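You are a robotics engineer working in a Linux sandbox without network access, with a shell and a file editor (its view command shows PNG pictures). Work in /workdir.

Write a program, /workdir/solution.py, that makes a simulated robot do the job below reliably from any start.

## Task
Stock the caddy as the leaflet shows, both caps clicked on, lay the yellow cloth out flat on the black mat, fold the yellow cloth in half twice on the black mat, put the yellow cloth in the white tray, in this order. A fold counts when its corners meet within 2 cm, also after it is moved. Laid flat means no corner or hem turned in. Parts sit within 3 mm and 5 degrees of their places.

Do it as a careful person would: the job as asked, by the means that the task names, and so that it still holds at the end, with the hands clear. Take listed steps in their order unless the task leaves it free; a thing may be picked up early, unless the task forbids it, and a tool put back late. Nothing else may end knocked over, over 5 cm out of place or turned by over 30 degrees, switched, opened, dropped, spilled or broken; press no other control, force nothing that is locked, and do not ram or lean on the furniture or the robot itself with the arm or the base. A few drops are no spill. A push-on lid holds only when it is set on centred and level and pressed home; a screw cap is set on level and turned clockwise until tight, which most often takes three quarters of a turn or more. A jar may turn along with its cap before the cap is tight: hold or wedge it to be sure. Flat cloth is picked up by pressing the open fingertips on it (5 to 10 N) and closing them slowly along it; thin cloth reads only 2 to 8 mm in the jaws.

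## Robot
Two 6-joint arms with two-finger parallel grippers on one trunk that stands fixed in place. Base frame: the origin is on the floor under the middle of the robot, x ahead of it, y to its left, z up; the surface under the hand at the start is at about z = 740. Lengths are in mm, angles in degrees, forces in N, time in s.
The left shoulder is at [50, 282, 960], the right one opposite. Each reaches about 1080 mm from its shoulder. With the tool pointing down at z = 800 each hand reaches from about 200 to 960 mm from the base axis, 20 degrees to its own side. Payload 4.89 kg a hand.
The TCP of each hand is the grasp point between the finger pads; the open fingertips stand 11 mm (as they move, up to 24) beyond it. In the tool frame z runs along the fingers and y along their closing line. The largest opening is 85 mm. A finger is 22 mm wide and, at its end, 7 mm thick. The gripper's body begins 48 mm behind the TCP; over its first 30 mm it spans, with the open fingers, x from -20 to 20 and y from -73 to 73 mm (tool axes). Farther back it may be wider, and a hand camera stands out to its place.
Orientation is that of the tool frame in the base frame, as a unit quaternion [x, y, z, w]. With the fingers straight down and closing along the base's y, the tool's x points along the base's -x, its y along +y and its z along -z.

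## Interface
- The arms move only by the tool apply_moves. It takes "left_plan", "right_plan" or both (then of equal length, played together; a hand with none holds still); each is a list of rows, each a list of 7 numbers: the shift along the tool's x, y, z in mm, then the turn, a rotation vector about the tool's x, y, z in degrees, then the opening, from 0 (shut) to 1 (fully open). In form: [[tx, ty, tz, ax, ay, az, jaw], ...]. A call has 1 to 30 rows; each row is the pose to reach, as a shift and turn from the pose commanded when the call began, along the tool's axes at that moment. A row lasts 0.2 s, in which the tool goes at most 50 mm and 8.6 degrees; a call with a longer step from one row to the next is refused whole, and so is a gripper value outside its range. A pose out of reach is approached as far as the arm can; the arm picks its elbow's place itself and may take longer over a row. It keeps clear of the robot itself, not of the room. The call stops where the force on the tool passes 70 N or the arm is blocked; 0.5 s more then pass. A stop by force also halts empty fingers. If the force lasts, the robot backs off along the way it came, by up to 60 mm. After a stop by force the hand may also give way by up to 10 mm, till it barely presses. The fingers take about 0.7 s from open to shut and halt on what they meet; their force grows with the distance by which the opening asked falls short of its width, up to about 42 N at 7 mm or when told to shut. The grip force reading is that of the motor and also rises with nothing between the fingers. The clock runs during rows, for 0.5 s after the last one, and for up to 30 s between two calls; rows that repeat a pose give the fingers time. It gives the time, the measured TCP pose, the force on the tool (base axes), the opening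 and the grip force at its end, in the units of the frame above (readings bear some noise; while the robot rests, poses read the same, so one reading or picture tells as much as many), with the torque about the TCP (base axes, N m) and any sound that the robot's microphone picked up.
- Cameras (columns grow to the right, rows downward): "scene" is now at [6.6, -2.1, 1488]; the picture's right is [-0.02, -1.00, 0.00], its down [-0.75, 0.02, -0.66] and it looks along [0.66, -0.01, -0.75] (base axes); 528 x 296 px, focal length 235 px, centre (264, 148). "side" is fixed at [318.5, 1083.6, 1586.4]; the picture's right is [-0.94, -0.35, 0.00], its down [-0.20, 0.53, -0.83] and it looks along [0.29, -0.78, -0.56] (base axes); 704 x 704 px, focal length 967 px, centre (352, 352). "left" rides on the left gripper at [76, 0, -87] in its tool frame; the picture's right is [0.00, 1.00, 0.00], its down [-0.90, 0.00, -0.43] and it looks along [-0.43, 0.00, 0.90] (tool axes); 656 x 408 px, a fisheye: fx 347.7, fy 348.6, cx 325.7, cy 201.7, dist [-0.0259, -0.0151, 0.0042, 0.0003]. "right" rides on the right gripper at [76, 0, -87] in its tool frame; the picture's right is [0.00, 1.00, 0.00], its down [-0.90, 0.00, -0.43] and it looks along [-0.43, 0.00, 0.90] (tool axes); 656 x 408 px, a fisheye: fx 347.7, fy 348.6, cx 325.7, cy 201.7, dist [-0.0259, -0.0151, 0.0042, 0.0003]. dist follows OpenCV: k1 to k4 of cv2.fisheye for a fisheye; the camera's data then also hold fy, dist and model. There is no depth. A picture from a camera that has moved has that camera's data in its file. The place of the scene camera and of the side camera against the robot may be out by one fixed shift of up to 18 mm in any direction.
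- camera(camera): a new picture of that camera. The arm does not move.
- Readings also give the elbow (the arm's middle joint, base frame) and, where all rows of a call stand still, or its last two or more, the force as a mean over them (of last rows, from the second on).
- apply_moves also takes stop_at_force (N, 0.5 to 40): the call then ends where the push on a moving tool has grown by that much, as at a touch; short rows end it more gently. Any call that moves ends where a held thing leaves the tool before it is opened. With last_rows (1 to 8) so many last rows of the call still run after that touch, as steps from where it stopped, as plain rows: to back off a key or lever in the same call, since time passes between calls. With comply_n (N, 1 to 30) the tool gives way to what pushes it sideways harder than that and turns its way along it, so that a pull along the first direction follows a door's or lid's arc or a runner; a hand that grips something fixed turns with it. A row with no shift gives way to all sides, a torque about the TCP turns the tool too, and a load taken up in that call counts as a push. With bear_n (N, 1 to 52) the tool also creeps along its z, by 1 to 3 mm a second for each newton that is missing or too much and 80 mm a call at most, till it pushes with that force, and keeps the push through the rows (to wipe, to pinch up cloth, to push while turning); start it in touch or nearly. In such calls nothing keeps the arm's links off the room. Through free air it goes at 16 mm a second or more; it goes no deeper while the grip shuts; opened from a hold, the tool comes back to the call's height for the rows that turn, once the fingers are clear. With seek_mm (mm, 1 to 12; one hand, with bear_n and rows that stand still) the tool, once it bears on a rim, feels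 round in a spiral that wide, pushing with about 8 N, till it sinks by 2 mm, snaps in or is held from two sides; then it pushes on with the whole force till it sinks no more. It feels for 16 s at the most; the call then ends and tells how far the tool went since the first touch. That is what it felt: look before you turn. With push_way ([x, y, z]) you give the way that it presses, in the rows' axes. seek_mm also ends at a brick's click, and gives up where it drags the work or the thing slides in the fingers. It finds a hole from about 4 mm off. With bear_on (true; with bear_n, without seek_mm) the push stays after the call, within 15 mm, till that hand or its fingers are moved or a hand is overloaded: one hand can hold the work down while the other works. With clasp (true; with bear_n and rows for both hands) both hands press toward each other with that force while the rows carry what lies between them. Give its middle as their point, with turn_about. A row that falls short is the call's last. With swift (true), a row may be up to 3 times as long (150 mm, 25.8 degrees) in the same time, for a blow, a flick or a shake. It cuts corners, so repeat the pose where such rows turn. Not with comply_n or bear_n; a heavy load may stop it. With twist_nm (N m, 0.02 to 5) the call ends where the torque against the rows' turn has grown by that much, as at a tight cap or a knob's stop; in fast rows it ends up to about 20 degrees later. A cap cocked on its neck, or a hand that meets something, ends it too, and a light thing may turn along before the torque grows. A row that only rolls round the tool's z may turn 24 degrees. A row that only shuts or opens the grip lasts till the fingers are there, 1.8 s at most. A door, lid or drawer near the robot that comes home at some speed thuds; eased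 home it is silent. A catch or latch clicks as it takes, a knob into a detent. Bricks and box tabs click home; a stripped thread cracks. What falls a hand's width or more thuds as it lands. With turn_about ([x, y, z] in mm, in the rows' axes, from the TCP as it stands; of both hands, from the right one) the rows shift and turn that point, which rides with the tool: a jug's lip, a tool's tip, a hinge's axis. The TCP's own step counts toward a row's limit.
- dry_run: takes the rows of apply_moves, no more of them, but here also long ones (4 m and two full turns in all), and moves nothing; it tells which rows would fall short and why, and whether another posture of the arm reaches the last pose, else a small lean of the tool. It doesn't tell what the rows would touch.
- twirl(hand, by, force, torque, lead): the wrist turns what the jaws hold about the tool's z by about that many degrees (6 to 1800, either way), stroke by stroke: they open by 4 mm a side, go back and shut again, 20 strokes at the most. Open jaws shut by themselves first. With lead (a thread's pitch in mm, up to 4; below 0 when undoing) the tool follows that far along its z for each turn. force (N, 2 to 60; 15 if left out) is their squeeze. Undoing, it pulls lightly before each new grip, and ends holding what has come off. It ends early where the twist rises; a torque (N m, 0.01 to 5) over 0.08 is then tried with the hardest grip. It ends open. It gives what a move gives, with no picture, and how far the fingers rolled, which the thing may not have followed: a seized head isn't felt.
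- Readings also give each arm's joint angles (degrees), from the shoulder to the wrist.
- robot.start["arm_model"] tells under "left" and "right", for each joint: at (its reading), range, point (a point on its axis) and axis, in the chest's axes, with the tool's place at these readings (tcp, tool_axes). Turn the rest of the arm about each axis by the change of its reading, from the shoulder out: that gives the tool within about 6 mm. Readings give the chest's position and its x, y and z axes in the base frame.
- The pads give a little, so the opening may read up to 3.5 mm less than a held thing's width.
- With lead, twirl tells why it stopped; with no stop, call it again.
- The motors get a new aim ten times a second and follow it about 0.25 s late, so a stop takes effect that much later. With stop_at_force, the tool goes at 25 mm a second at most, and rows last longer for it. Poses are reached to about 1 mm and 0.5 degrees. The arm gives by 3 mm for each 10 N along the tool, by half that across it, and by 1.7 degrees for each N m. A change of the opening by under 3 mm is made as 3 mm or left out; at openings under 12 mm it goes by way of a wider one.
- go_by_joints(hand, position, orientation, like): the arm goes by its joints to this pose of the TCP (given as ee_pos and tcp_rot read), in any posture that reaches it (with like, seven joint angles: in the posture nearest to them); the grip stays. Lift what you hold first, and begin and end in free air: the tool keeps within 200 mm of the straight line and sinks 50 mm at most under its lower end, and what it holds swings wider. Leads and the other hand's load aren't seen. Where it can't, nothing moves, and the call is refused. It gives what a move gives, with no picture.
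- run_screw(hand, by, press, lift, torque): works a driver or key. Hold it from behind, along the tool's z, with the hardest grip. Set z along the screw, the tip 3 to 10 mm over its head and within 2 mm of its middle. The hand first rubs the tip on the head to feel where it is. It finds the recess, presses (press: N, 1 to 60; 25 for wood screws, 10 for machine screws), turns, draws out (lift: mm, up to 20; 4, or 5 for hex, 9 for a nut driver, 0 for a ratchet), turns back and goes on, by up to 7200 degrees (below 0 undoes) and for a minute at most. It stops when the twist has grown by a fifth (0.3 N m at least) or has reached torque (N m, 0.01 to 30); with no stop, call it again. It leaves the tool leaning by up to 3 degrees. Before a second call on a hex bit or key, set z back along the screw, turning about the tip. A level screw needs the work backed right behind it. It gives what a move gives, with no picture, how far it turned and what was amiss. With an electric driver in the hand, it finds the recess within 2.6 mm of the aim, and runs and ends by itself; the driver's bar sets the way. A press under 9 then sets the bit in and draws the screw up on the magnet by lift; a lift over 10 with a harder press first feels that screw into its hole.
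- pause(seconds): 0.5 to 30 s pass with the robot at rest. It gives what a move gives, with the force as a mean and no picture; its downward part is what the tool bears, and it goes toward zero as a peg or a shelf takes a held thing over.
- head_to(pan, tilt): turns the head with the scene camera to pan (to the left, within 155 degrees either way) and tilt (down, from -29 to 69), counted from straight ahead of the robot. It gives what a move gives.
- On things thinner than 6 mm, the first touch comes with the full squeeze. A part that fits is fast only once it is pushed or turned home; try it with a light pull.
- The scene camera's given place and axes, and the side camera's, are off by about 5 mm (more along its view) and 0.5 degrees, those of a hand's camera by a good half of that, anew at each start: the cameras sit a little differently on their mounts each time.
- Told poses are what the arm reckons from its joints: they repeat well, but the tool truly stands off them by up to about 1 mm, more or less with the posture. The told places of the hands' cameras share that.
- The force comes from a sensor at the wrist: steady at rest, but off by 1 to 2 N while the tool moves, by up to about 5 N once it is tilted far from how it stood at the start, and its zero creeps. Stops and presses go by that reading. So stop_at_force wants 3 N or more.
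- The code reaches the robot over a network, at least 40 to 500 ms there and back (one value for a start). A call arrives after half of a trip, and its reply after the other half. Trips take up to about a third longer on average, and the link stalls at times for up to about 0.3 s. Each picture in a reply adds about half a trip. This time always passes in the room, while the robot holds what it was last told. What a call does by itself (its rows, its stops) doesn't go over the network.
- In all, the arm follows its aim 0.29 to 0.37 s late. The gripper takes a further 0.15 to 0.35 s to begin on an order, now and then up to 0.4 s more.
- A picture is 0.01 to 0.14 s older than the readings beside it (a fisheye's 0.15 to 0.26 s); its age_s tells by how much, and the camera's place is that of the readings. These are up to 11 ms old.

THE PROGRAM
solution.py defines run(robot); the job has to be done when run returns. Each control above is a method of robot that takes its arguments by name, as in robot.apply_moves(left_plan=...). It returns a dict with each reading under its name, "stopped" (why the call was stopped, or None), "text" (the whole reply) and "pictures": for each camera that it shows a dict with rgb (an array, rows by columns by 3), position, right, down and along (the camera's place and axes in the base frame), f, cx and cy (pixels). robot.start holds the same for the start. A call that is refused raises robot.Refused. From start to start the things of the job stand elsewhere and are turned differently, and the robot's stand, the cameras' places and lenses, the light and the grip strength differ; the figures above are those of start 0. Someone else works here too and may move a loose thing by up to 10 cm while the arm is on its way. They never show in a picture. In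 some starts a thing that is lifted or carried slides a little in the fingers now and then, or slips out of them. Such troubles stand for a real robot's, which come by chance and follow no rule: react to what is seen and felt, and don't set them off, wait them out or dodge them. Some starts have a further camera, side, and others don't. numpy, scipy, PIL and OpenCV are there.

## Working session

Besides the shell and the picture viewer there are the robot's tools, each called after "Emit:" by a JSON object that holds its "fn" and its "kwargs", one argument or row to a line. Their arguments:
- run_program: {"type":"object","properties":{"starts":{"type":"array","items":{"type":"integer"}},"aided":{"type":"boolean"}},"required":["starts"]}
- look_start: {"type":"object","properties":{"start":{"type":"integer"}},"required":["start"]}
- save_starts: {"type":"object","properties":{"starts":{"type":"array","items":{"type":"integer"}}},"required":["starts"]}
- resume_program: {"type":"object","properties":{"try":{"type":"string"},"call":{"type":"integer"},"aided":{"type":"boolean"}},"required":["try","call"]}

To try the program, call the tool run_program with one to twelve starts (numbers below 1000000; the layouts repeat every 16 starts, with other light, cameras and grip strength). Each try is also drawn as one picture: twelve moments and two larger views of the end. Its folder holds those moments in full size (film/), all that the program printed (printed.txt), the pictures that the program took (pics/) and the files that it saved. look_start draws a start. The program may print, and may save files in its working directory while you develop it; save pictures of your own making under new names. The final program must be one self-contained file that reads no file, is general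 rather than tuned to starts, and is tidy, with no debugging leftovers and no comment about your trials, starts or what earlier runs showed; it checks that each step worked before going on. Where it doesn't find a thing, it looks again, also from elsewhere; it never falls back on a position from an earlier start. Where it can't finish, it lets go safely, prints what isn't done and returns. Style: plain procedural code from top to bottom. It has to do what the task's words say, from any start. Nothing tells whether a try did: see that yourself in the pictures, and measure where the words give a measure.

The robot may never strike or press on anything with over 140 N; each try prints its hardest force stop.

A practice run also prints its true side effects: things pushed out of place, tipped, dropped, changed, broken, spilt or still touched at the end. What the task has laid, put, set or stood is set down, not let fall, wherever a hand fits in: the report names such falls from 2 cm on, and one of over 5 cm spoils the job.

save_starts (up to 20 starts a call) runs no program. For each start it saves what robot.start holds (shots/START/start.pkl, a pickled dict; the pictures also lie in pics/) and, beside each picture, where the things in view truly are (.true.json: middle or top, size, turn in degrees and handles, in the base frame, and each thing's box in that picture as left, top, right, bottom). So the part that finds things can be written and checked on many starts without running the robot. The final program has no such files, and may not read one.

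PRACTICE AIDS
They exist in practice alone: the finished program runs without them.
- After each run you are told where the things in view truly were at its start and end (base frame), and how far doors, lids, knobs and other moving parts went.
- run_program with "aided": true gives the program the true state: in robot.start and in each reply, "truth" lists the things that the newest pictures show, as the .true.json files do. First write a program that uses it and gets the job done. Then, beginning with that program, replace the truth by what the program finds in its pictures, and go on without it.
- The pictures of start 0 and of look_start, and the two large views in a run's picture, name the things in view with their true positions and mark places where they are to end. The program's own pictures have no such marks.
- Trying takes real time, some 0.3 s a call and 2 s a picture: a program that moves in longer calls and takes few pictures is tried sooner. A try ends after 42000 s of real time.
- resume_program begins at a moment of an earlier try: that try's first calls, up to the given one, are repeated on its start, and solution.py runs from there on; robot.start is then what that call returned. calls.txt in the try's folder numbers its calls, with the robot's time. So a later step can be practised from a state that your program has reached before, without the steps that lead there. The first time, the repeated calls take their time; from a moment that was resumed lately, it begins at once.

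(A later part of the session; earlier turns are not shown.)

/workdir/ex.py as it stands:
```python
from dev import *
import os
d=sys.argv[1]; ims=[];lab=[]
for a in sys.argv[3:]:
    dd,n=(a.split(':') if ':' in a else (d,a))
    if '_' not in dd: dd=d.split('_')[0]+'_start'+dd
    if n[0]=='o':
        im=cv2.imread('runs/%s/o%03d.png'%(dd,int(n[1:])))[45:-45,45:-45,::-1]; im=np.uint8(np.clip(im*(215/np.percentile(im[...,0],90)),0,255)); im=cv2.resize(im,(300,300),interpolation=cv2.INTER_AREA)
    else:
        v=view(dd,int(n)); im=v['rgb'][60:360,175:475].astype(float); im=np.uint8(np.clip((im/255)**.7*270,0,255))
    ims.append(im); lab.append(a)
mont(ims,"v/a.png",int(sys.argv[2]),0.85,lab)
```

```bash
cd /workdir && cat t29.py; cat summ.py; cat mk.py; cat var.sh; cat x_lib.py; ls runs | tail -40
```

```text
import glob,re,sys,numpy as np
R={}
for d in sorted(sum([glob.glob('runs/%s*'%a) for a in sys.argv[1:]],[])):
    do=None; seen=True; rec=[]
    for l in open(d+'/log.txt'):
        if '# DO' in l: do=l.split()[2]; seen=False
        if '# TRUE' in l: c=np.array(eval(re.search(r'TRUE (\[\[.*?\]\])',l)[1]),float)
        m=re.search(r'folded\? (\d) \[(.*)\] (\S+) (\S+)',l)
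        if m and not seen and int(m[1])==(1 if do=='fold1' else 2):
            seen=True; s=list(map(float,m[2].split()))
            g=[sorted(np.linalg.norm((c[i]-c[j])[:n]) for i in range(4) for j in range(i))[1 if do=='fold1' else -1] for n in (2,3)]
            rec.append((do,min(s),max(s),float(m[3]),float(m[4]),*g))
    print(d[5:8],d[14:],' | '.join('%3.0f %2.0f r%2.0f b%2.0f g%2.0f/%2.0f'%r[1:] for r in rec[:3]))
import sys,re,glob
for d in sorted(glob.glob('runs/%s_*'%sys.argv[1])):
    if len(sys.argv)>2 and d.split('start')[1] not in sys.argv[2:]: continue
    out=[]; n=0; who=''; on=False
    for l in open(d+'/log.txt'):
        if l.startswith('  # V'): out.append('='.join(l.split()[2:])); continue
        m=re.match(r'(\d+) (\S+)',l)
        if m:
            n,who=m.groups(); last=l
            if not on: continue
            if 'approached' in l: out.append('SHORT:%s@%s'%(who.split('/')[0],n))
            elif 'left the tool' in l: out.append('LEFT@%s'%n)
            elif 'passed' in l or 'block' in l: out.append('STOP:%s@%s'%(who,n))
            elif 'meet' in l: out.append('MEET@%s'%n)
            if 'pinch/go_through' in l or 'anywhere/jaws' in l or re.search('take_by_faces [5-9] ',l): out.append(''.join(a+'%.0f'%float(b) for a,b in re.findall(r' ([lr]) \[.*?w([\d.]+)',l)))
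        elif '# TRUE' in l and 'take_trailing' not in last and 'take_near' not in last: out.append('>%d@%s'%(100*float(l.split(']] ')[1].split()[0]),n)+('g'+l.split('gaps')[1].split(',')[1].strip() if do=='fold1' else 'g'+l.split(',')[-1].strip(' ]\n') if do in('fold2','tray') else '') if on else '')
        elif '# tip' in l: out.append('t%.0f'%float(l.split()[-1]))
        elif '# span' in l: out.append('s%.0f'%float(l.split()[2]))
        elif '# DO' in l: do=l.split()[2]; out.append('| '+do); on=True
    print(d[14:],' '.join(out))
import sys,re,subprocess,glob
run,x=sys.argv[1:3]; S=[]
for d in glob.glob('runs/%s*'%run):
    L=[l for l in open(d+'/log.txt') if l.startswith('  # mat')]
    P=[[list(map(float,g.split())) for g in re.findall(r'\[([^]]*)\]',l)] for l in L]
    if len(L)>1: S.append((P[0][0][:2],float(L[0].split(']')[1].split()[0]),P[0][1],P[1][1],P[0][2],P[1][2]))
open('x_tmp.py','w').write(open('x_lib.py').read()+'\nSETUP = %r\n'%(S,)+open(x).read())
subprocess.run(['python3','build.py','x_tmp.py'])
#!/bin/bash
# var.sh RUN exp 'sed script'
python3 mk.py $1 $2 >/dev/null; cp solution.py /tmp/before.py; sed -i -E "$3" solution.py; diff /tmp/before.py solution.py | grep -c '^>'
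V = dict(face=13, sink=1.5, less=4, tries=1, bite=36, l1=[[4, 15], [1, -6]], l2=[[3, 22], [5, -19]], over=0, xs=[-4, -5, -9, -7, 1], zs=[-34, -26, -16, -5, 11], **{'in': 52})
def begin(robot):
    note(robot.start)
    T = {t["name"]: t for t in robot.camera(camera="scene")["truth"]}
    m, yaw, ml, mr, nl, nr = min(SETUP, key=lambda s: length(np.array(s[0]) - T["black mat"]["top"][:2]))
    for hand in HANDS:
        asked[hand] = min(now[hand + "_width"], FULL) if now[hand + "_width"] > 11 else 0
    mount.update(left=np.array(ml), right=np.array(mr)); neutral.update(left=np.array(nl), right=np.array(nr))
    mat = [np.array([*m, 742.]), turn(UP * yaw)]
    caddy = (np.array(T["cleaning caddy"]["centre"]), turn(UP * T["cleaning caddy"]["yaw"]))
    t = T["white tray"]
    return dict(mat=mat, caddy=caddy, tray=(np.array(t.get("top", t.get("centre"))), turn(UP * wrap(t["yaw"], 90))), lane=lane_of(mat), middle=(at(on_mat(mat, np.clip(620 - mat[0][0], -60, 45), lane_of(mat)[0] + 20), MAT), mat[1]))

def truth(robot, cam="right"):
    T = {t["name"]: t for t in robot.camera(camera=cam)["truth"]}
    return np.array(T["yellow cloth"]["own_corners"]) if "yellow cloth" in T else None

def peek(robot, what, hand="left"):
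    T = {t["name"]: t for t in robot.camera(camera=hand)["truth"]}
    if "yellow cloth" in T:
        c = np.array(T["yellow cloth"]["own_corners"]); trace("REL", what, c[1, :2].astype(int).tolist(), (c - [*c[1, :2], 743]).astype(int).tolist())

def nudge(robot, hand, place, by, force=5, opening=0):
    way = unit(by)
    grip = (np.array(place, float), left_of(way), wrap(heading(way), 180))
    hover(robot, {hand: grip}, opening, 0)
    play(robot, {hand: [(*pose(hand), opening)] * 9}, bear_n=force)
    p, a = pose(hand)
    play(robot, {hand: [(p + at(by, 0) * s, a, opening) for s in (.2, .4, .6, .8, 1, 1)]}, bear_n=force)
    rise(robot, [hand], 830, step=15)
116_start265
116_start267
116_start269
116_start277
116_start280
117_start263
118_start1000
118_start1001
118_start1002
118_start1003
118_start1004
118_start1005
118_start1006
118_start1007
118_start1008
118_start1009
118_start1010
118_start1011
119_start263
120_start263
121_start263
122_start263
123_start247
124_start255
125_start246
126_start246
127_start308
127_start309
127_start310
127_start311
127_start312
127_start313
127_start314
127_start315
127_start316
127_start319
127_start326
127_start327
128_start326
129_start326
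```

```bash
cd /workdir && cat audit.py; python3 t29.py 116 127 11[0-5]; ls runs/118_start1000; cat runs/118_start1000/printed.txt
```

```text
"""audit.py RUN [starts]: top views of the last flat / once folded / twice folded / final state of unaided tries"""
import sys,glob,json,numpy as np,cv2,importlib.util
spec=importlib.util.spec_from_file_location('S','solution_118.py'); S=importlib.util.module_from_spec(spec); spec.loader.exec_module(S)
np.set_printoptions(precision=0,suppress=True,linewidth=200)
from scipy.spatial.transform import Rotation
def load(f):
    j=json.load(open(f)); j['rgb']=cv2.imread(f[:-4]+'png')[...,::-1].copy()
    A=np.array([j['right'],j['down'],j['along']]).T
    T=np.array([[0,1,0],[-0.9028,0,-0.4302],[-0.4302,0,0.9028]]).T
    R=Rotation.from_matrix(A@T.T)
    rd={'right_ee_pos':np.array(j['position'])-R.as_matrix()@S.CAMERA,'right_tcp_rot':R.as_quat(),'right_width':60}
    return S.make_view(j,'right',rd)
S.mount['right']=np.zeros(6)
rows=[]
for d in sorted(glob.glob('runs/%s_*'%sys.argv[1])):
    st=d.split('start')[1]
    if sys.argv[2:] and st not in sys.argv[2:]: continue
    fs=sorted(glob.glob(d+'/pics/*_right.json'),key=lambda f:int(f.split('/')[-1].split('_')[0]))[1:]
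    S.balance([load(f) for f in fs[:2]])
    G=[];last=-9
    for f in fs:
        n=int(f.split('/')[-1].split('_')[0])
        if abs(json.load(open(f))['position'][2]-1170)<3:
            if n-last>3: G.append([])
            G[-1].append((n,f)); last=n
    states=[]
    for g in G:
        V=[load(f) for _,f in g]
        o,_=S.trace_outline(V,np.array([250,-700]),np.array([1200,500]))
        if o is None: continue
        c=(o.min(0)+o.max(0))/2; gr=S.at(S.plan_grid(c-190,c+191,1.9)[:200,:200],S.MAT+2)
        w=[S.shown(v,gr)*S.unit(v['position']-gr)[...,2]**16+1e-12 for v in V]
        im=(sum(a[...,None]*S.sample(v['rgb'],S.project(v,gr)) for a,v in zip(w,V))/sum(w)[...,None]).astype(np.uint8)[::-1,::-1,::-1].copy()
        cv2.putText(im,'%s:%d'%(st,g[0][0]),(2,12),0,0.4,(0,0,255),1)
        states.append((g[0][0],S.area_of(o)/290**2,o,im))
    print(st,' '.join('%d:%.2f'%s[:2] for s in states))
    flat=[k for k,s in enumerate(states) if s[1]>0.94 and S.turned_in(s[2])<22]
    if not flat: continue
    k=flat[-1]
    if k-1 in flat and states[k-1][1]>states[k][1]-0.01: k-=1
    half=[j for j in range(k,len(states)) if states[j][1]<0.62][:1]; q=[j for j in range(k,len(states)) if states[j][1]<0.35][:1]
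    print('    flat',states[k][0],'turned_in %.1f'%S.turned_in(states[k][2]),S.sides_of(S.quad_of(states[k][2])),*[S.sides_of(S.quad_of(states[j][2])) for j in half+q])
    ims=[states[j][3] for j in [k]+half+q+[-1]]
    rows.append(np.hstack((ims+[np.zeros_like(ims[0])]*4)[:4]))
if len(rows)%2: rows.append(np.zeros_like(rows[0]))
cv2.imwrite('v/audit.png',np.vstack([np.hstack(rows[i:i+2]) for i in range(0,len(rows),2)]))
110 225 
111 236 
112 228 
113 227 
114 236 
115 241  -4 11 r 5 b 7 g12/12 |   0  3 r 4 b 6 g13/15 |  -5  9 r 3 b 4 g 8/11
115 242  -3 10 r 5 b 6 g10/10 |   0  3 r 3 b 5 g 6/ 8 |  -4  3 r 5 b 8 g 7/ 9
115 243  -1  9 r 6 b 6 g12/12 |  -0  3 r 2 b 3 g 6/ 9 |  -3  2 r 5 b 7 g10/13
115 244  -8  8 r 4 b 4 g 9/ 9 |   1  4 r 4 b 6 g11/11 |  -3  1 r 4 b 6 g 9/10
115 246  -7  9 r 6 b 5 g 9/ 9 |   1  5 r 4 b 6 g13/21 |  -6  1 r 6 b 5 g 9/15
115 247 
115 249 
115 250   0  9 r 6 b 7 g 8/ 8 |  -1  4 r 3 b 5 g 8/ 9 |  -3 -0 r 4 b 7 g 7/ 9
115 252  -3  7 r 4 b 4 g 6/ 7 |  -1  5 r 4 b 7 g13/13 |  -6  0 r 8 b11 g11/11
115 253 
115 254  -1 11 r 5 b 5 g 9/ 9 |   0  3 r 3 b 4 g10/10 |  -4 -1 r 4 b 4 g 5/ 6
115 255  -4 12 r 5 b 7 g 2/ 4 |  -3  3 r 6 b 9 g14/20 |  -0  8 r 6 b 8 g10/18
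116 247  -2  9 r 2 b 3 g 3/ 6 |  -2  5 r 4 b 7 g 7/17 |  -5 -1 r 4 b 6 g 9/19
116 253  -2 10 r 3 b 4 g 6/ 6 |  -2  5 r 3 b 5 g 4/10 |  -6  1 r 5 b 8 g 7/ 9
116 256  -1 10 r 3 b 4 g 4/ 6 |  -0  6 r 2 b 4 g 5/ 6 |  -3 -0 r 5 b 6 g 6/ 7
116 261  -4 10 r 4 b 4 g 6/11 | -10  6 r 3 b 5 g 7/ 8 |  -5  5 r 6 b 8 g16/16
116 262  -1 11 r 3 b 5 g 3/ 3 |   0  5 r 5 b 8 g 6/ 6 |  -4  4 r 8 b12 g14/14
116 263  -3  9 r 5 b 7 g 7/ 7 |  -2  6 r 4 b 6 g13/21 |  -6  2 r 4 b 4 g10/20
116 264  -8 16 r 8 b10 g19/21 |  -2 14 r21 b24 g36/38
116 265  -4 11 r 6 b 8 g 5/ 6 |  -1  5 r 5 b 7 g 7/ 7 |  -7  0 r 3 b 5 g 5/ 6
116 267  -2 10 r 4 b 6 g 4/ 6 |   0  3 r 2 b 3 g 4/ 7 |  -4 -3 r 3 b 4 g 6/ 9
116 269  -3 11 r 3 b 4 g 5/ 5 |   1  8 r 4 b 7 g10/11 |  -6  1 r 3 b 6 g 9/11
116 277  -3 12 r 7 b 9 g 6/ 6 |   0  4 r 2 b 3 g 6/ 7 | -12  2 r 5 b 8 g 8/ 9
116 280  -3 10 r 6 b 8 g 3/ 5 |  -0  4 r 3 b 5 g 7/11 |  -4  1 r 4 b 6 g 4/ 9
127 308  -4 11 r 4 b 5 g 5/ 9 |  -2  4 r 3 b 5 g 9/10 |  -2  2 r 6 b 8 g10/10
127 309  -3 12 r 3 b 5 g 6/ 7 |  -2  4 r 6 b 8 g16/16 |  -1  7 r 6 b10 g15/15
127 310  -1  8 r 2 b 3 g 4/ 5 |  -1  4 r 3 b 5 g 9/ 9 |  -6  1 r 4 b 5 g 6/ 7
127 311  -3  8 r12 b17 g17/17 |  -3  6 r 8 b12 g28/29 |  -2 10 r 8 b10 g27/27
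127 312  -8  8 r 8 b 7 g 6/ 6 |   1  6 r 6 b 9 g10/17 |  -4  3 r 4 b 7 g13/17
127 313  -4 13 r 6 b 8 g 3/ 8 |  -3  7 r 4 b 7 g 8/ 9 |  -3 -0 r 3 b 4 g 8/ 9
127 314  -3 13 r 4 b 3 g 7/ 9 |  -1  5 r 4 b 7 g 7/12 |  -9  6 r 6 b 9 g14/14
127 315  -2 10 r 7 b 8 g 4/ 5 |   1  5 r 5 b 6 g 6/ 7 |  -4  0 r 3 b 5 g 7/ 8
127 316  -3  9 r 2 b 3 g 4/ 7 |  -4  4 r 3 b 5 g 8/13 |  -5  1 r 3 b 5 g 9/13
127 319  -3  8 r 7 b 7 g 4/ 7 |   0  4 r 5 b 7 g 8/11 |  -3  1 r 4 b 6 g12/13
127 326  -1  9 r 3 b 4 g 2/ 3 |  -0  5 r 8 b11 g15/15 |  -7 11 r 7 b10 g22/22
127 327  -1 11 r 6 b 8 g 4/ 4 |  -0  3 r 3 b 4 g14/19 |  -3 -1 r 3 b 4 g14/22
calls.txt
film
film.png
pics
printed.txt
solution.py
Done.
```

```bash
cd /workdir && cat > t30.py <<'E'
import glob,re,sys,numpy as np
np.set_printoptions(precision=0,suppress=True,linewidth=200)
A=[];B=[]
for d in sorted(sum([glob.glob('runs/%s*'%a) for a in sys.argv[1:]],[])):
    do=None; last={}; before={}; c=None
    for l in open(d+'/log.txt'):
        if '# DO' in l:
            do=l.split()[2]; before[do]=c
        if '# TRUE' in l:
            c=np.array(eval(re.search(r'TRUE (\[\[.*?\]\])',l)[1]),float); last[do]=c
    if 'tray' not in last: continue
    f0,f1,f2,f3=before['fold1'],before['fold2'],before['tray'],last['tray']
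    near=np.argsort(f0[:,0])[:2]; far=np.argsort(f0[:,0])[2:]
    nl,nr=sorted(near,key=lambda i:-f0[i,1]); fl,fr=sorted(far,key=lambda i:-f0[i,1])
    order=[fr,nr,nl,fl]
    a=f2[order]-f2[fr]; b=f3[order]-f3[fr]
    A.append(a);B.append(b)
    print(d[5:8],d[14:],' '.join('%3d %3d %3d ;'%tuple(v) for v in a[1:]),' || ',' '.join('%3d %3d %3d ;'%tuple(v) for v in b[1:]))
A=np.array(A);B=np.array(B)
print(np.median(A,0)[1:].ravel(),np.median(B,0)[1:].ravel()); print(A.std(0)[1:].ravel(),B.std(0)[1:].ravel())
np.save('/tmp/AB.npy',[A,B])
E
python3 t30.py 115 116 127
```

```text
115 241   0   1   2 ;  12  -3   3 ;   9  -7   9 ;  ||   -1   0   2 ;   1   8   5 ;   0   1  11 ;
115 242   1  -2   3 ;   3  -5   3 ;   1  -6   5 ;  ||    3   1   2 ;   7   2   3 ;   7   0   5 ;
115 243   3  -2   1 ;   1  -1   2 ;  -1  -6   6 ;  ||    3   2   1 ;   7   1   3 ;   9  -4   8 ;
115 244   1   3   2 ;  10  -4   2 ;   3   0   7 ;  ||   -2   1   2 ;   2   8   5 ;  -1   0  10 ;
115 246   3  -2   1 ;   6  -6   4 ;  -7  -8  18 ;  ||    2   3   0 ;   5   6   5 ;   5  -3  13 ;
115 250   0   1   2 ;   2  -4   3 ;  -1  -7   5 ;  ||   -2   1   1 ;   3   2   4 ;   4  -3   6 ;
115 252  -1   2   3 ;   6  -9   4 ;   4  -5   5 ;  ||   -1  -2   2 ;   8   4   3 ;   2  -2   5 ;
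115 254   4   0   4 ;   6  -8   3 ;   5  -3   5 ;  ||    0   3   3 ;   3   4   4 ;   0   1   5 ;
115 255   0  -1   4 ;  12  -7   9 ;   4 -12  16 ;  ||    1  -1   4 ;   4   9   7 ;   7  -1  17 ;
116 247   1   2   3 ;   4  -1   4 ;  -3   1  17 ;  ||   -1   0   5 ;   0   2   7 ;  -1  -7  18 ;
116 253  -3   3   3 ;   0   1   3 ;  -4   2   9 ;  ||    2  -1   3 ;   6   0   3 ;   5  -5   6 ;
116 256   0   5   2 ;   2   3   3 ;   0   4   5 ;  ||    5   0   1 ;   6   1   2 ;   5  -3   4 ;
116 261   3  -4   1 ;   6   0   3 ;   2   3   4 ;  ||    5   1   1 ;  -6   0   0 ;  -9  -7   1 ;
116 262  -2   4   1 ;   2  -1   1 ;  -1   1   2 ;  ||   -1  -1   1 ;   1   2   2 ;  -7  -9   0 ;
116 263  -3   0   5 ;   7  -8   8 ;   3  -5  20 ;  ||    1  -3   4 ;   7   5   5 ;   2  -4  19 ;
116 265   0  -2   2 ;   3   4   3 ;   2   1   5 ;  ||    5  -1   2 ;   1   1   3 ;   0  -2   6 ;
116 267  -3   0   2 ;  -1   3   4 ;  -3   2   6 ;  ||    1  -2   2 ;   1   0   5 ;  -1  -6   6 ;
116 269   0   0   2 ;   7  -3   6 ;  -1   3  10 ;  ||    2   0   2 ;   5   6   6 ;   1  -2  11 ;
116 277   0   0   2 ;   5   3   3 ;   1   2   7 ;  ||    0   0   2 ;  -2   4   3 ;  -4  -4   6 ;
116 280  -2  -3   3 ;   3   0   6 ;  -1   4  10 ;  ||    2  -1   3 ;   1   1   5 ;   0  -3   9 ;
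127 308  -4  -1   3 ;   6   1   5 ;   0   3   6 ;  ||   55 -67 246 ;  60 -59 246 ;  49 -61 246 ;
127 309  -4   2   0 ;  10  -5   3 ;   1   0   3 ;  ||   -1  -4   0 ;   6   8   4 ;   0  -2   3 ;
127 310   5  -3   1 ;   5  -7   2 ;   3   0   3 ;  ||    0   4   2 ;   4   4   4 ;   0  -1   4 ;
127 311 -10   3   1 ;   9 -18   5 ; -13 -12   4 ;  ||   -2  -6   2 ;  16  10   7 ;  10 -16   4 ;
127 312  -1  -1   2 ;   5  -1   5 ;  -4   2  15 ;  ||    0  -2   2 ;   3   6   4 ;   0  -5  15 ;
127 313  -2   1   1 ;   6  -1   1 ;   1   4   6 ;  ||    0  -3   2 ;   3   4   3 ;  -1  -3   8 ;
127 314   2  -3   3 ;   7  -2   6 ;   3   4   8 ;  ||    3   1   4 ;   0   5   7 ; -10  -3   9 ;
127 315  -1  -3   2 ;   3   2   3 ;   0   4   4 ;  ||    1  -2   2 ;  -3   0   4 ;  -4  -4   5 ;
127 316  -2   0   2 ;   5   3   3 ;  -3   2  11 ;  ||    1  -2   3 ;  -1   3   4 ;  -1  -6  11 ;
127 319  -2   2   2 ;   6   1   1 ;  -2   3   7 ;  ||   -3  -1   3 ;  -2   4   3 ;  -6  -7   8 ;
127 326  -2   2   1 ;   5 -11   4 ;  -2   2   3 ;  ||   -1  -2   1 ;  14   5   3 ;  -4  -8   2 ;
127 327   0   0   1 ;   4   3   4 ;  -9   2  14 ;  ||    0  -2   3 ;   0   0   5 ;   1 -14  16 ;
[ 0.  0.  2.  5. -1.  3.  0.  2.  6.] [ 0. -1.  2.  3.  4.  4.  0. -4.  7.]
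[3. 2. 1. 3. 5. 2. 4. 5. 5.] [10. 12. 42. 11. 11. 42. 10. 11. 42.]
```

```bash
cd /workdir && cat > t31.py <<'E'
import glob,re,sys,numpy as np
for d in sorted(sum([glob.glob('runs/%s*'%a) for a in sys.argv[1:]],[]),key=lambda d:int(d.split('start')[1])%16):
    do=None; last={}; before={}; c=None; grips=[]; cc=None; pend=None
    for l in open(d+'/log.txt'):
        if '# DO' in l:
            do=l.split()[2]; before[do]=c; grips.append('|'+do[0])
        if '# TRUE' in l:
            c=np.array(eval(re.search(r'TRUE (\[\[.*?\]\])',l)[1]),float); last[do]=c; cc=c
        m=re.search(r"'yellow cloth', (\[\[.*?\]\])",l)
        if m: cc=np.array(eval(m[1]),float)
        if ' CAM ' in l and pend and cc is not None:
            for h,p in list(pend.items()):
                dd=np.linalg.norm(cc-pos[h],axis=1); grips.append((h,dd.argmin(),dd.min()))
            pend=None
        if re.match(r'\d+ ',l) and ' CAM ' not in l:
            if 'pos' not in dir(): pos={}
            for h,p,w in re.findall(r' ([lr]) (\[[^]]*\]) F\S+ \S+ \S+ w([\d.]+)',l): pos[h]=np.array(eval(p))
            if re.search('take_trailing/take_by_faces [5-9] ',l): pend={h:1 for h,w in re.findall(r' ([lr]) \[.*?w([\d.]+)',l) if float(w)>0.1}
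    if 'tray' not in last: continue
    f0,f1,f2,f3=before['fold1'],before['fold2'],before['tray'],last['tray']
    near=np.argsort(f0[:,0])[:2]; far=np.argsort(f0[:,0])[2:]
    nl,nr=sorted(near,key=lambda i:-f0[i,1]); fl,fr=sorted(far,key=lambda i:-f0[i,1])
    N={nl:'nl',nr:'nr',fl:'FL',fr:'fr'}; order=[fr,nr,nl,fl]
    print(d[14:],int(d[14:])%16,'top %2d'%(f2[fl,2]-f2[fr,2]),(f0[order,2]-743).astype(int),(f1[order,2]-743).astype(int),' '.join(g if isinstance(g,str) else '%s:%s'%(g[0],N[g[1]] if g[2]<40 else '-') for g in grips))
E
python3 t31.py 115 116 127
```

```text
256 0 top  5 [3 0 0 1] [2 7 4 1] |o l:- r:nr l:nl |f |f |t
241 1 top  9 [0 3 7 0] [0 1 1 0] |o l:fr r:nr l:nl |f |f |t
242 2 top  5 [0 0 5 9] [0 8 4 7] |o l:fr r:- r:- r:nr l:nl |f |f |t
243 3 top  6 [5 8 0 3] [0 1 5 1] |o l:fr r:nr l:nl |f |f |t
244 4 top  7 [4 4 4 0] [0 1 3 0] |o l:fr r:nr l:nl |f |f |t
308 4 top  6 [0 0 0 0] [0 8 1 0] |o l:fr r:nr l:- |f |f |t |o |o |o |o |o l:- |o |o l:fr |o |o |o |o
277 5 top  7 [0 0 6 2] [0 2 2 0] |o l:fr r:nr l:nl |f |f |t
261 5 top  4 [ 0  0  9 10] [0 9 5 4] |o l:fr r:- r:nr l:nl |f |f |t
309 5 top  3 [ 8  0 13  1] [ 7 10  2  2] |o l:fr r:- r:- l:nr r:- r:- |o l:fr r:nr |o |o l:fr r:nr l:- |f |f |t
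246 6 top 18 [4 3 6 0] [0 1 1 0] |o l:fr r:nr l:nl |f |f |t
262 6 top  2 [ 9  8  0 11] [4 4 6 6] |o l:fr r:- r:nr l:nl |f |f |t
326 6 top  3 [0 0 7 6] [1 3 2 0] |o |o l:fr r:nr l:- |f |f |t
310 6 top  3 [0 0 6 5] [1 6 4 3] |o |o l:fr r:nr l:- |f |f |t
263 7 top 20 [0 2 1 0] [0 6 1 0] |o l:fr r:nr l:nl |f |f |t
247 7 top 17 [2 2 0 0] [1 5 5 0] |o l:FL r:fr |o l:fr r:nr l:nl |f |f |t
311 7 top  4 [ 0 19  2 16] [ 0  1 14 17] |o l:fr r:FL l:- |h |o l:fr r:- r:nr l:- |f |f |t
327 7 top 14 [6 6 5 0] [5 8 1 0] |o l:fr r:nr l:- |f |f |t
280 8 top 10 [0 0 0 0] [0 4 1 0] |o l:fr r:nr l:nl |f |f |t
312 8 top 15 [0 0 0 0] [0 3 2 0] |o l:fr r:nr l:- |f |f |t
265 9 top  5 [0 0 3 0] [0 5 3 0] |o l:fr r:- r:nr l:nl |f |f |t
313 9 top  6 [0 0 0 1] [0 6 8 0] |o l:fr r:- r:nr l:- |f |f |t
250 10 top  5 [ 6 10  2  5] [0 1 3 2] |o l:fr r:nr l:nl |f |f |t
314 10 top  8 [0 0 3 0] [0 6 2 0] |o l:fr r:nr l:- |f |f |t
267 11 top  6 [0 0 1 1] [0 5 1 0] |o l:fr r:nr l:nl |f |f |t
315 11 top  4 [ 0  1  8 10] [0 3 7 7] |o l:fr r:nr l:- |f |f |t
252 12 top  5 [ 9 10 14  0] [4 7 2 0] |o l:- r:nr l:nl |f |f |t
316 12 top 11 [0 4 5 0] [0 4 6 0] |o l:fr r:nr l:- |h |f |f |t
253 13 top  9 [2 0 0 1] [2 4 4 1] |o l:fr r:nr l:nl |f |f |t
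269 13 top 10 [0 3 5 0] [0 2 2 0] |o l:fr r:nr l:nl |f |f |t
254 14 top  5 [0 0 0 6] [0 8 3 2] |o l:fr r:nr l:nl |f |f |t
255 15 top 16 [0 0 6 0] [0 4 2 0] |o l:fr r:nr l:nl |f |f |t
319 15 top  7 [0 9 6 1] [0 4 6 0] |o l:fr r:nr l:- |f |f |t
```

```bash
cd /workdir && cat > t32.py <<'E'
import glob,re,sys,numpy as np
for d in sorted(sum([glob.glob('runs/%s*'%a) for a in sys.argv[1:]],[])):
    do=None; c=None; n=0; lastn=None
    try: L=open(d+'/log.txt').readlines()
    except: continue
    for l in L:
        m=re.match(r'(\d+) ',l)
        if m: n=m[1]
        if '# DO' in l: do=l.split()[2]
        if '# TRUE' in l: c=np.array(eval(re.search(r'TRUE (\[\[.*?\]\])',l)[1]),float); op=l.split(']] ')[1].split()[0]
        m=re.search(r'flat\? (\S+) \[(.*?)\] (\S+) \[(.*?)\]',l)
        if m and float(m[1])>0.85 and n!=lastn:
            lastn=n; s=np.array(m[4].split(),float)
            if s.max()>8.5 or float(m[3])>8.5: print(d[5:8],d[14:],n,do,'area',m[1],op,'hem %.0f'%float(m[3]),'short',s.round().astype(int),'z',(c[:,2]-743).astype(int),'diag',[int(np.linalg.norm((c[i]-c[j])[:2])) for i in range(4) for j in range(i) if np.linalg.norm(c[i]-c[j])>320])
E
python3 t32.py 10[5-9] 11[0-6] 127
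```

```text
127 311 256 open area 1.01 0.98 hem 2 short [ 2  0  3 15] z [ 0  0 10  0] diag [417, 386]
127 311 285 hem area 1.02 0.99 hem 2 short [-1  2 16  2] z [0 0 0 0] diag [422, 388]
127 311 420 open area 1.00 0.97 hem 4 short [ 4  6 15  2] z [ 0 16  2 19] diag [418, 372]
```

```bash
cd /workdir && for r in 105 106 107 108 109 115 116; do ls -d runs/${r}_* | wc -l; grep -h "flat?" runs/${r}_*/log.txt 2>/dev/null | head -2; done; grep -n "flat?\|# DO" runs/116_start264/log.txt | head -20; python3 ex.py runs/127_start311 3 o256 o285 o420
```

```text
1
1
1
1
1
12
  # flat? 1.02 [289.94 294.14 296.03 294.62] [2.14 1.99 0.7  0.66] [1.55 1.37 2.97 2.01]
  # flat? 1.02 [295.02 296.94 291.59 287.76] [0.75 0.74 1.14 4.69] [1.27 4.3  2.08 0.35]
12
  # flat? 0.21 [ 80.92 208.17 116.8  179.57] 9.16 [ 8.66 12.7  23.14  1.74]
  # flat? 0.36 [234.14 278.65 213.25  19.1 ] 7.36 [-2.04 -2.82 10.67 -0.43]
301:  # flat? 0.21 [215.78 111.75 227.26  53.98] 8.22 [14.99 17.44 21.47  6.76]
302:  # DO open
433:  # flat? 1.02 [287.76 296.74 295.3  295.54] 2.59 [ 3.32 -2.09  4.83  7.64]
434:  # DO fold1
479:  # DO fold2
525:  # flat? 0.28 [145.65 149.87 162.4  160.83] 4.94 [ 3.82  0.22 23.88  7.77]
526:  # DO open
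671:  # flat? 0.48 [161.17 402.8  161.17 402.8 ] 64.53 [49.17 94.28 27.61 85.32]
672:  # DO open
735:  # flat? 0.31 [175.97 216.06  60.33 230.58] 16.94 [-0.43  3.86 16.   -5.43]
736:  # DO open[ WARN:0@0.583] global loadsave.cpp:275 findDecoder imread_('runs/runs/127_start311/o256.png'): can't open/read file: check file path/integrity
Traceback (most recent call last):
  File "/workdir/ex.py", line 8, in <module>
    im=cv2.imread('runs/%s/o%03d.png'%(dd,int(n[1:])))[45:-45,45:-45,::-1]; im=np.uint8(np.clip(im*(215/np.percentile(im[...,0],90)),0,255)); im=cv2.resize(im,(300,300),interpolation=cv2.INTER_AREA)
       ~~~~~~~~~~~~~~~~~~~~~~~~~~~~~~~~~~~~~~~~~~~~~~~^^^^^^^^^^^^^^^^^^^^
TypeError: 'NoneType' object is not subscriptable
```

```bash
cd /workdir && python3 ex.py 127_start311 3 o256 o285 o420; grep -n "flat?" runs/116_*/log.txt runs/127_*/log.txt | awk '$4>0.9' | sed 's/runs.//; s/.log.txt//' | cut -c1-130
```

```text
116_start247:528:  # flat? 1.02 [292.9  292.06 295.25 291.6 ] 1.85 [0.78 0.59 2.93 2.66]
116_start253:395:  # flat? 1.02 [295.05 295.96 291.9  290.5 ] 1.29 [1.18 2.49 2.82 2.81]
116_start256:379:  # flat? 1.02 [297.7  291.58 293.04 291.71] 2.40 [2.79 6.91 4.02 1.13]
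116_start261:430:  # flat? 1.02 [290.48 295.77 293.7  292.07] 1.32 [0.45 0.41 4.37 0.24]
116_start262:430:  # flat? 1.03 [295.03 296.46 296.16 290.09] 1.21 [0.67 1.56 5.2  3.51]
116_start263:380:  # flat? 1.02 [294.68 295.83 292.6  286.94] 1.46 [ 1.47  6.63  7.6  -0.82]
116_start264:433:  # flat? 1.02 [287.76 296.74 295.3  295.54] 2.59 [ 3.32 -2.09  4.83  7.64]
116_start265:397:  # flat? 1.02 [289.58 295.51 294.4  292.26] 1.79 [ 2.42 -0.71  4.78  3.44]
116_start267:386:  # flat? 1.02 [291.25 294.63 293.29 294.5 ] 1.23 [ 3.43 -0.48  5.31  2.11]
116_start269:357:  # flat? 1.01 [289.9  298.29 293.52 282.15] 6.56 [-0.15  5.46  4.21  1.08]
116_start277:396:  # flat? 1.02 [289.65 292.46 295.29 295.81] 2.61 [ 1.41 -0.88  4.92  2.01]
116_start280:577:  # flat? 1.02 [290.41 296.22 293.7  294.5 ] 1.62 [2.64 1.53 2.24 4.71]
127_start308:346:  # flat? 1.03 [290.64 296.11 294.08 295.28] 1.35 [2.37 1.18 3.49 3.92]
127_start309:799:  # flat? 1.02 [289.83 294.24 291.91 292.97] 2.59 [2.51 2.85 2.95 3.6 ]
127_start310:388:  # flat? 1.02 [294.38 294.42 289.12 293.58] 2.38 [0.73 2.26 0.15 5.62]
127_start311:376:  # flat? 1.01 [289.35 292.62 292.67 293.72] 1.81 [ 1.94 -0.38  2.99 14.69]
127_start311:415:  # flat? 1.02 [292.52 293.36 295.56 289.27] 1.61 [-0.88  2.5  15.53  2.08]
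127_start311:580:  # flat? 1.00 [287.76 294.83 293.72 288.31] 3.79 [ 3.7   5.62 14.83  1.94]
127_start312:346:  # flat? 1.02 [288.14 293.4  295.54 294.12] 2.20 [ 2.79 -1.66  5.03  3.54]
127_start313:395:  # flat? 1.02 [287.58 294.87 294.12 293.62] 2.80 [ 4.08 -0.48  3.99  4.29]
127_start314:357:  # flat? 1.00 [284.76 295.14 296.35 286.67] 4.88 [0.55 3.82 4.16 3.19]
127_start315:449:  # flat? 1.02 [293.49 293.49 293.86 292.83] 2.17 [2.12 2.21 2.25 2.12]
127_start316:518:  # flat? 1.00 [292.7  271.67 294.81 300.95] 4.37 [ 7.32 -1.51  3.39  4.98]
127_start316:557:  # flat? 1.02 [290.44 292.86 295.31 294.51] 1.70 [ 2.72 -1.94  4.2   4.51]
127_start319:343:  # flat? 1.02 [288.83 292.91 294.83 296.05] 1.37 [0.45 0.21 5.28 5.11]
127_start326:388:  # flat? 1.03 [295.12 296.61 295.24 288.14] 2.62 [0.74 2.94 0.81 1.68]
127_start327:346:  # flat? 1.02 [291.84 293.93 293.83 289.63] 1.95 [-0.73  2.97  4.74  0.51]
```

View /workdir/v/a.png

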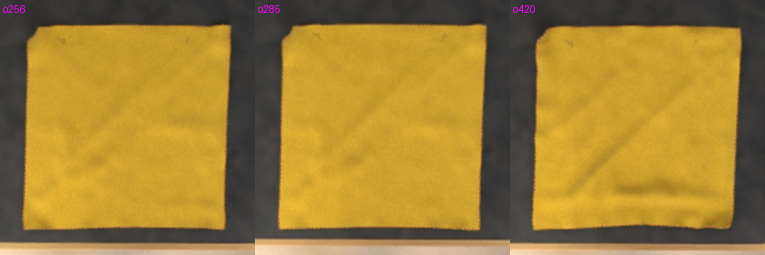

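```bash
cd /workdir && cat > t33.py <<'E'
import glob,re,sys,numpy as np
for d in sorted(sum([glob.glob('runs/%s*'%a) for a in sys.argv[1:]],[]),key=lambda d:int(d.split('start')[1])%16):
    do=None; last={}; before={}; c=None; grips=[]; cc=None; pos={}; first=None; prev=''
    for l in open(d+'/log.txt'):
        if '# DO' in l:
            do=l.split()[2]; before.setdefault(do,c)
        if '# TRUE' in l:
            c=np.array(eval(re.search(r'TRUE (\[\[.*?\]\])',l)[1]),float); last[do]=c; cc=c
            if first is None: first=c
        m=re.search(r"'yellow cloth', (\[\[.*?\]\])",l)
        if m: cc=np.array(eval(m[1]),float)
        if re.match(r'\d+ ',l) and ' CAM ' not in l:
            for h,p,w in re.findall(r' ([lr]) (\[[^]]*\]) F\S+ \S+ \S+ w([\d.]+)',l): pos[h]=np.array(eval(p)); W=float(w)
            if ('anywhere/jaws' in l or 'work_fingers' in l and 'press' not in l) and 0.1<W<20 and 'fold1' not in before: grips.append(('P' if 'work' in l else 'j',W,np.linalg.norm((cc-pos['r'])[:,:2],axis=1)))
    if 'tray' not in last: continue
    f0,f2=before['fold1'],before['tray']
    near=np.argsort(f0[:,0])[:2]; far=np.argsort(f0[:,0])[2:]
    nl,nr=sorted(near,key=lambda i:-f0[i,1]); fl,fr=sorted(far,key=lambda i:-f0[i,1])
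    order=[fr,nr,nl,fl]
    print(d[14:],int(d[14:])%16,'FL#',fl,'top %2d'%(f2[fl,2]-f2[fr,2]),'flat z',(f0[order,2]-743).astype(int),'first z',(first[order,2]-743).astype(int),' '.join('%s w%.0f %s'%(g[0],g[1],g[2][order].astype(int)) for g in grips))
E
python3 t33.py 115 116 127
```

```text
256 0 FL# 1 top  5 flat z [3 0 0 1] first z [-2 -2 30 -2] j w2 [ 78  36 110 188]
241 1 FL# 2 top  9 flat z [0 3 7 0] first z [-2 -2 -2 -2] j w2 [207  90  45 194]
242 2 FL# 3 top  5 flat z [0 0 5 9] first z [-2 -1 18 -2] j w3 [ 56 166  72  40]
243 3 FL# 1 top  6 flat z [5 8 0 3] first z [-2 -2 32 -1] j w2 [ 61  37  69 184]
244 4 FL# 2 top  7 flat z [4 4 4 0] first z [-1 -2 -2 25] j w2 [202  89  32 118]
308 4 FL# 3 top  6 flat z [0 0 0 0] first z [-2 -1 25 -2] j w2 [ 88 201 118  33]
277 5 FL# 3 top  7 flat z [0 0 6 2] first z [-2 -1 35 -2] j w2 [ 41 152  58  35]
261 5 FL# 3 top  4 flat z [ 0  0  9 10] first z [-2 -1 35 -2] j w3 [ 42 152  57  35]
309 5 FL# 1 top  3 flat z [ 8  0 13  1] first z [-2 -2 35 -1] j w2 [ 41  35  58 151] j w2 [ 96 184 111 179] j w3 [172 144 139 126] j w2 [ 98 112  91  87]
246 6 FL# 2 top 18 flat z [4 3 6 0] first z [ 1 -2 -1  5] j w2 [146  57  41  16]
262 6 FL# 1 top  2 flat z [ 9  8  0 11] first z [-2 -1  5  1] j w3 [ 26  80  58 127]
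326 6 FL# 2 top  3 flat z [0 0 7 6] first z [-1 -2  1  5] j w0 [ 40  57 147  17] P w2 [155 112 120  13]
310 6 FL# 2 top  3 flat z [0 0 6 5] first z [-1 -2  1  5] j w1 [ 39  58 147  18] P w3 [162 103 114  25]
263 7 FL# 3 top 20 flat z [0 2 1 0] first z [-2 -1 31 -2] j w2 [ 58 158  73  63]
247 7 FL# 0 top 17 flat z [2 2 0 0] first z [-1 31 -2 -2] j w2 [159  75  63  56] P w3 [117 199 111 159]
311 7 FL# 1 top  4 flat z [ 0 19  2 16] first z [-2 -2 31 -1] j w2 [ 55  65  74 158] P w3 [289 145 150 270]
327 7 FL# 3 top 14 flat z [6 6 5 0] first z [-2 -1 31 -2] j w2 [ 56 160  71  61]
280 8 FL# 3 top 10 flat z [0 0 0 0] first z [-2 -2 57 -2] j w2 [ 77 183  98  31]
312 8 FL# 3 top 15 flat z [0 0 0 0] first z [-2 -2 57 -2] j w2 [ 77 184 101  30]
265 9 FL# 3 top  5 flat z [0 0 3 0] first z [-2 -1 12  0] j w2 [ 49 163  47  40]
313 9 FL# 3 top  6 flat z [0 0 0 1] first z [-2 -1 12  0] j w3 [ 51 165  43  37]
250 10 FL# 1 top  5 flat z [ 6 10  2  5] first z [-1 -2 -2 -1] j w8 [ 47  36  72 160]
314 10 FL# 3 top  8 flat z [0 0 3 0] first z [-1 -1 -2 -2] j w4 [ 46 159  72  37]
267 11 FL# 3 top  6 flat z [0 0 1 1] first z [-2 -1 25 -2] j w3 [ 66 195  57  34]
315 11 FL# 3 top  4 flat z [ 0  1  8 10] first z [-2 -1 25 -2] j w3 [ 65 194  57  34]
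252 12 FL# 1 top  5 flat z [ 9 10 14  0] first z [-2 -2 13 -1] j w2 [ 48  41  31 158]
316 12 FL# 1 top 11 flat z [0 4 5 0] first z [-2 -2 13 -1] j w2 [ 36  77  63 136]
253 13 FL# 1 top  9 flat z [2 0 0 1] first z [-2 -2  0 -1] j w3 [ 57  64  95 190]
269 13 FL# 2 top 10 flat z [0 3 5 0] first z [-1 -2 -2  0] j w3 [203  78  43 100]
254 14 FL# 2 top  5 flat z [0 0 0 6] first z [-2  1 -1 13] j w2 [143  80  44 105]
255 15 FL# 3 top 16 flat z [0 0 6 0] first z [-1 -1 13 -2] j w3 [ 56 168  46  42]
319 15 FL# 3 top  7 flat z [0 9 6 1] first z [-1 -1 13 -2] j w3 [ 58 170  45  40]
```

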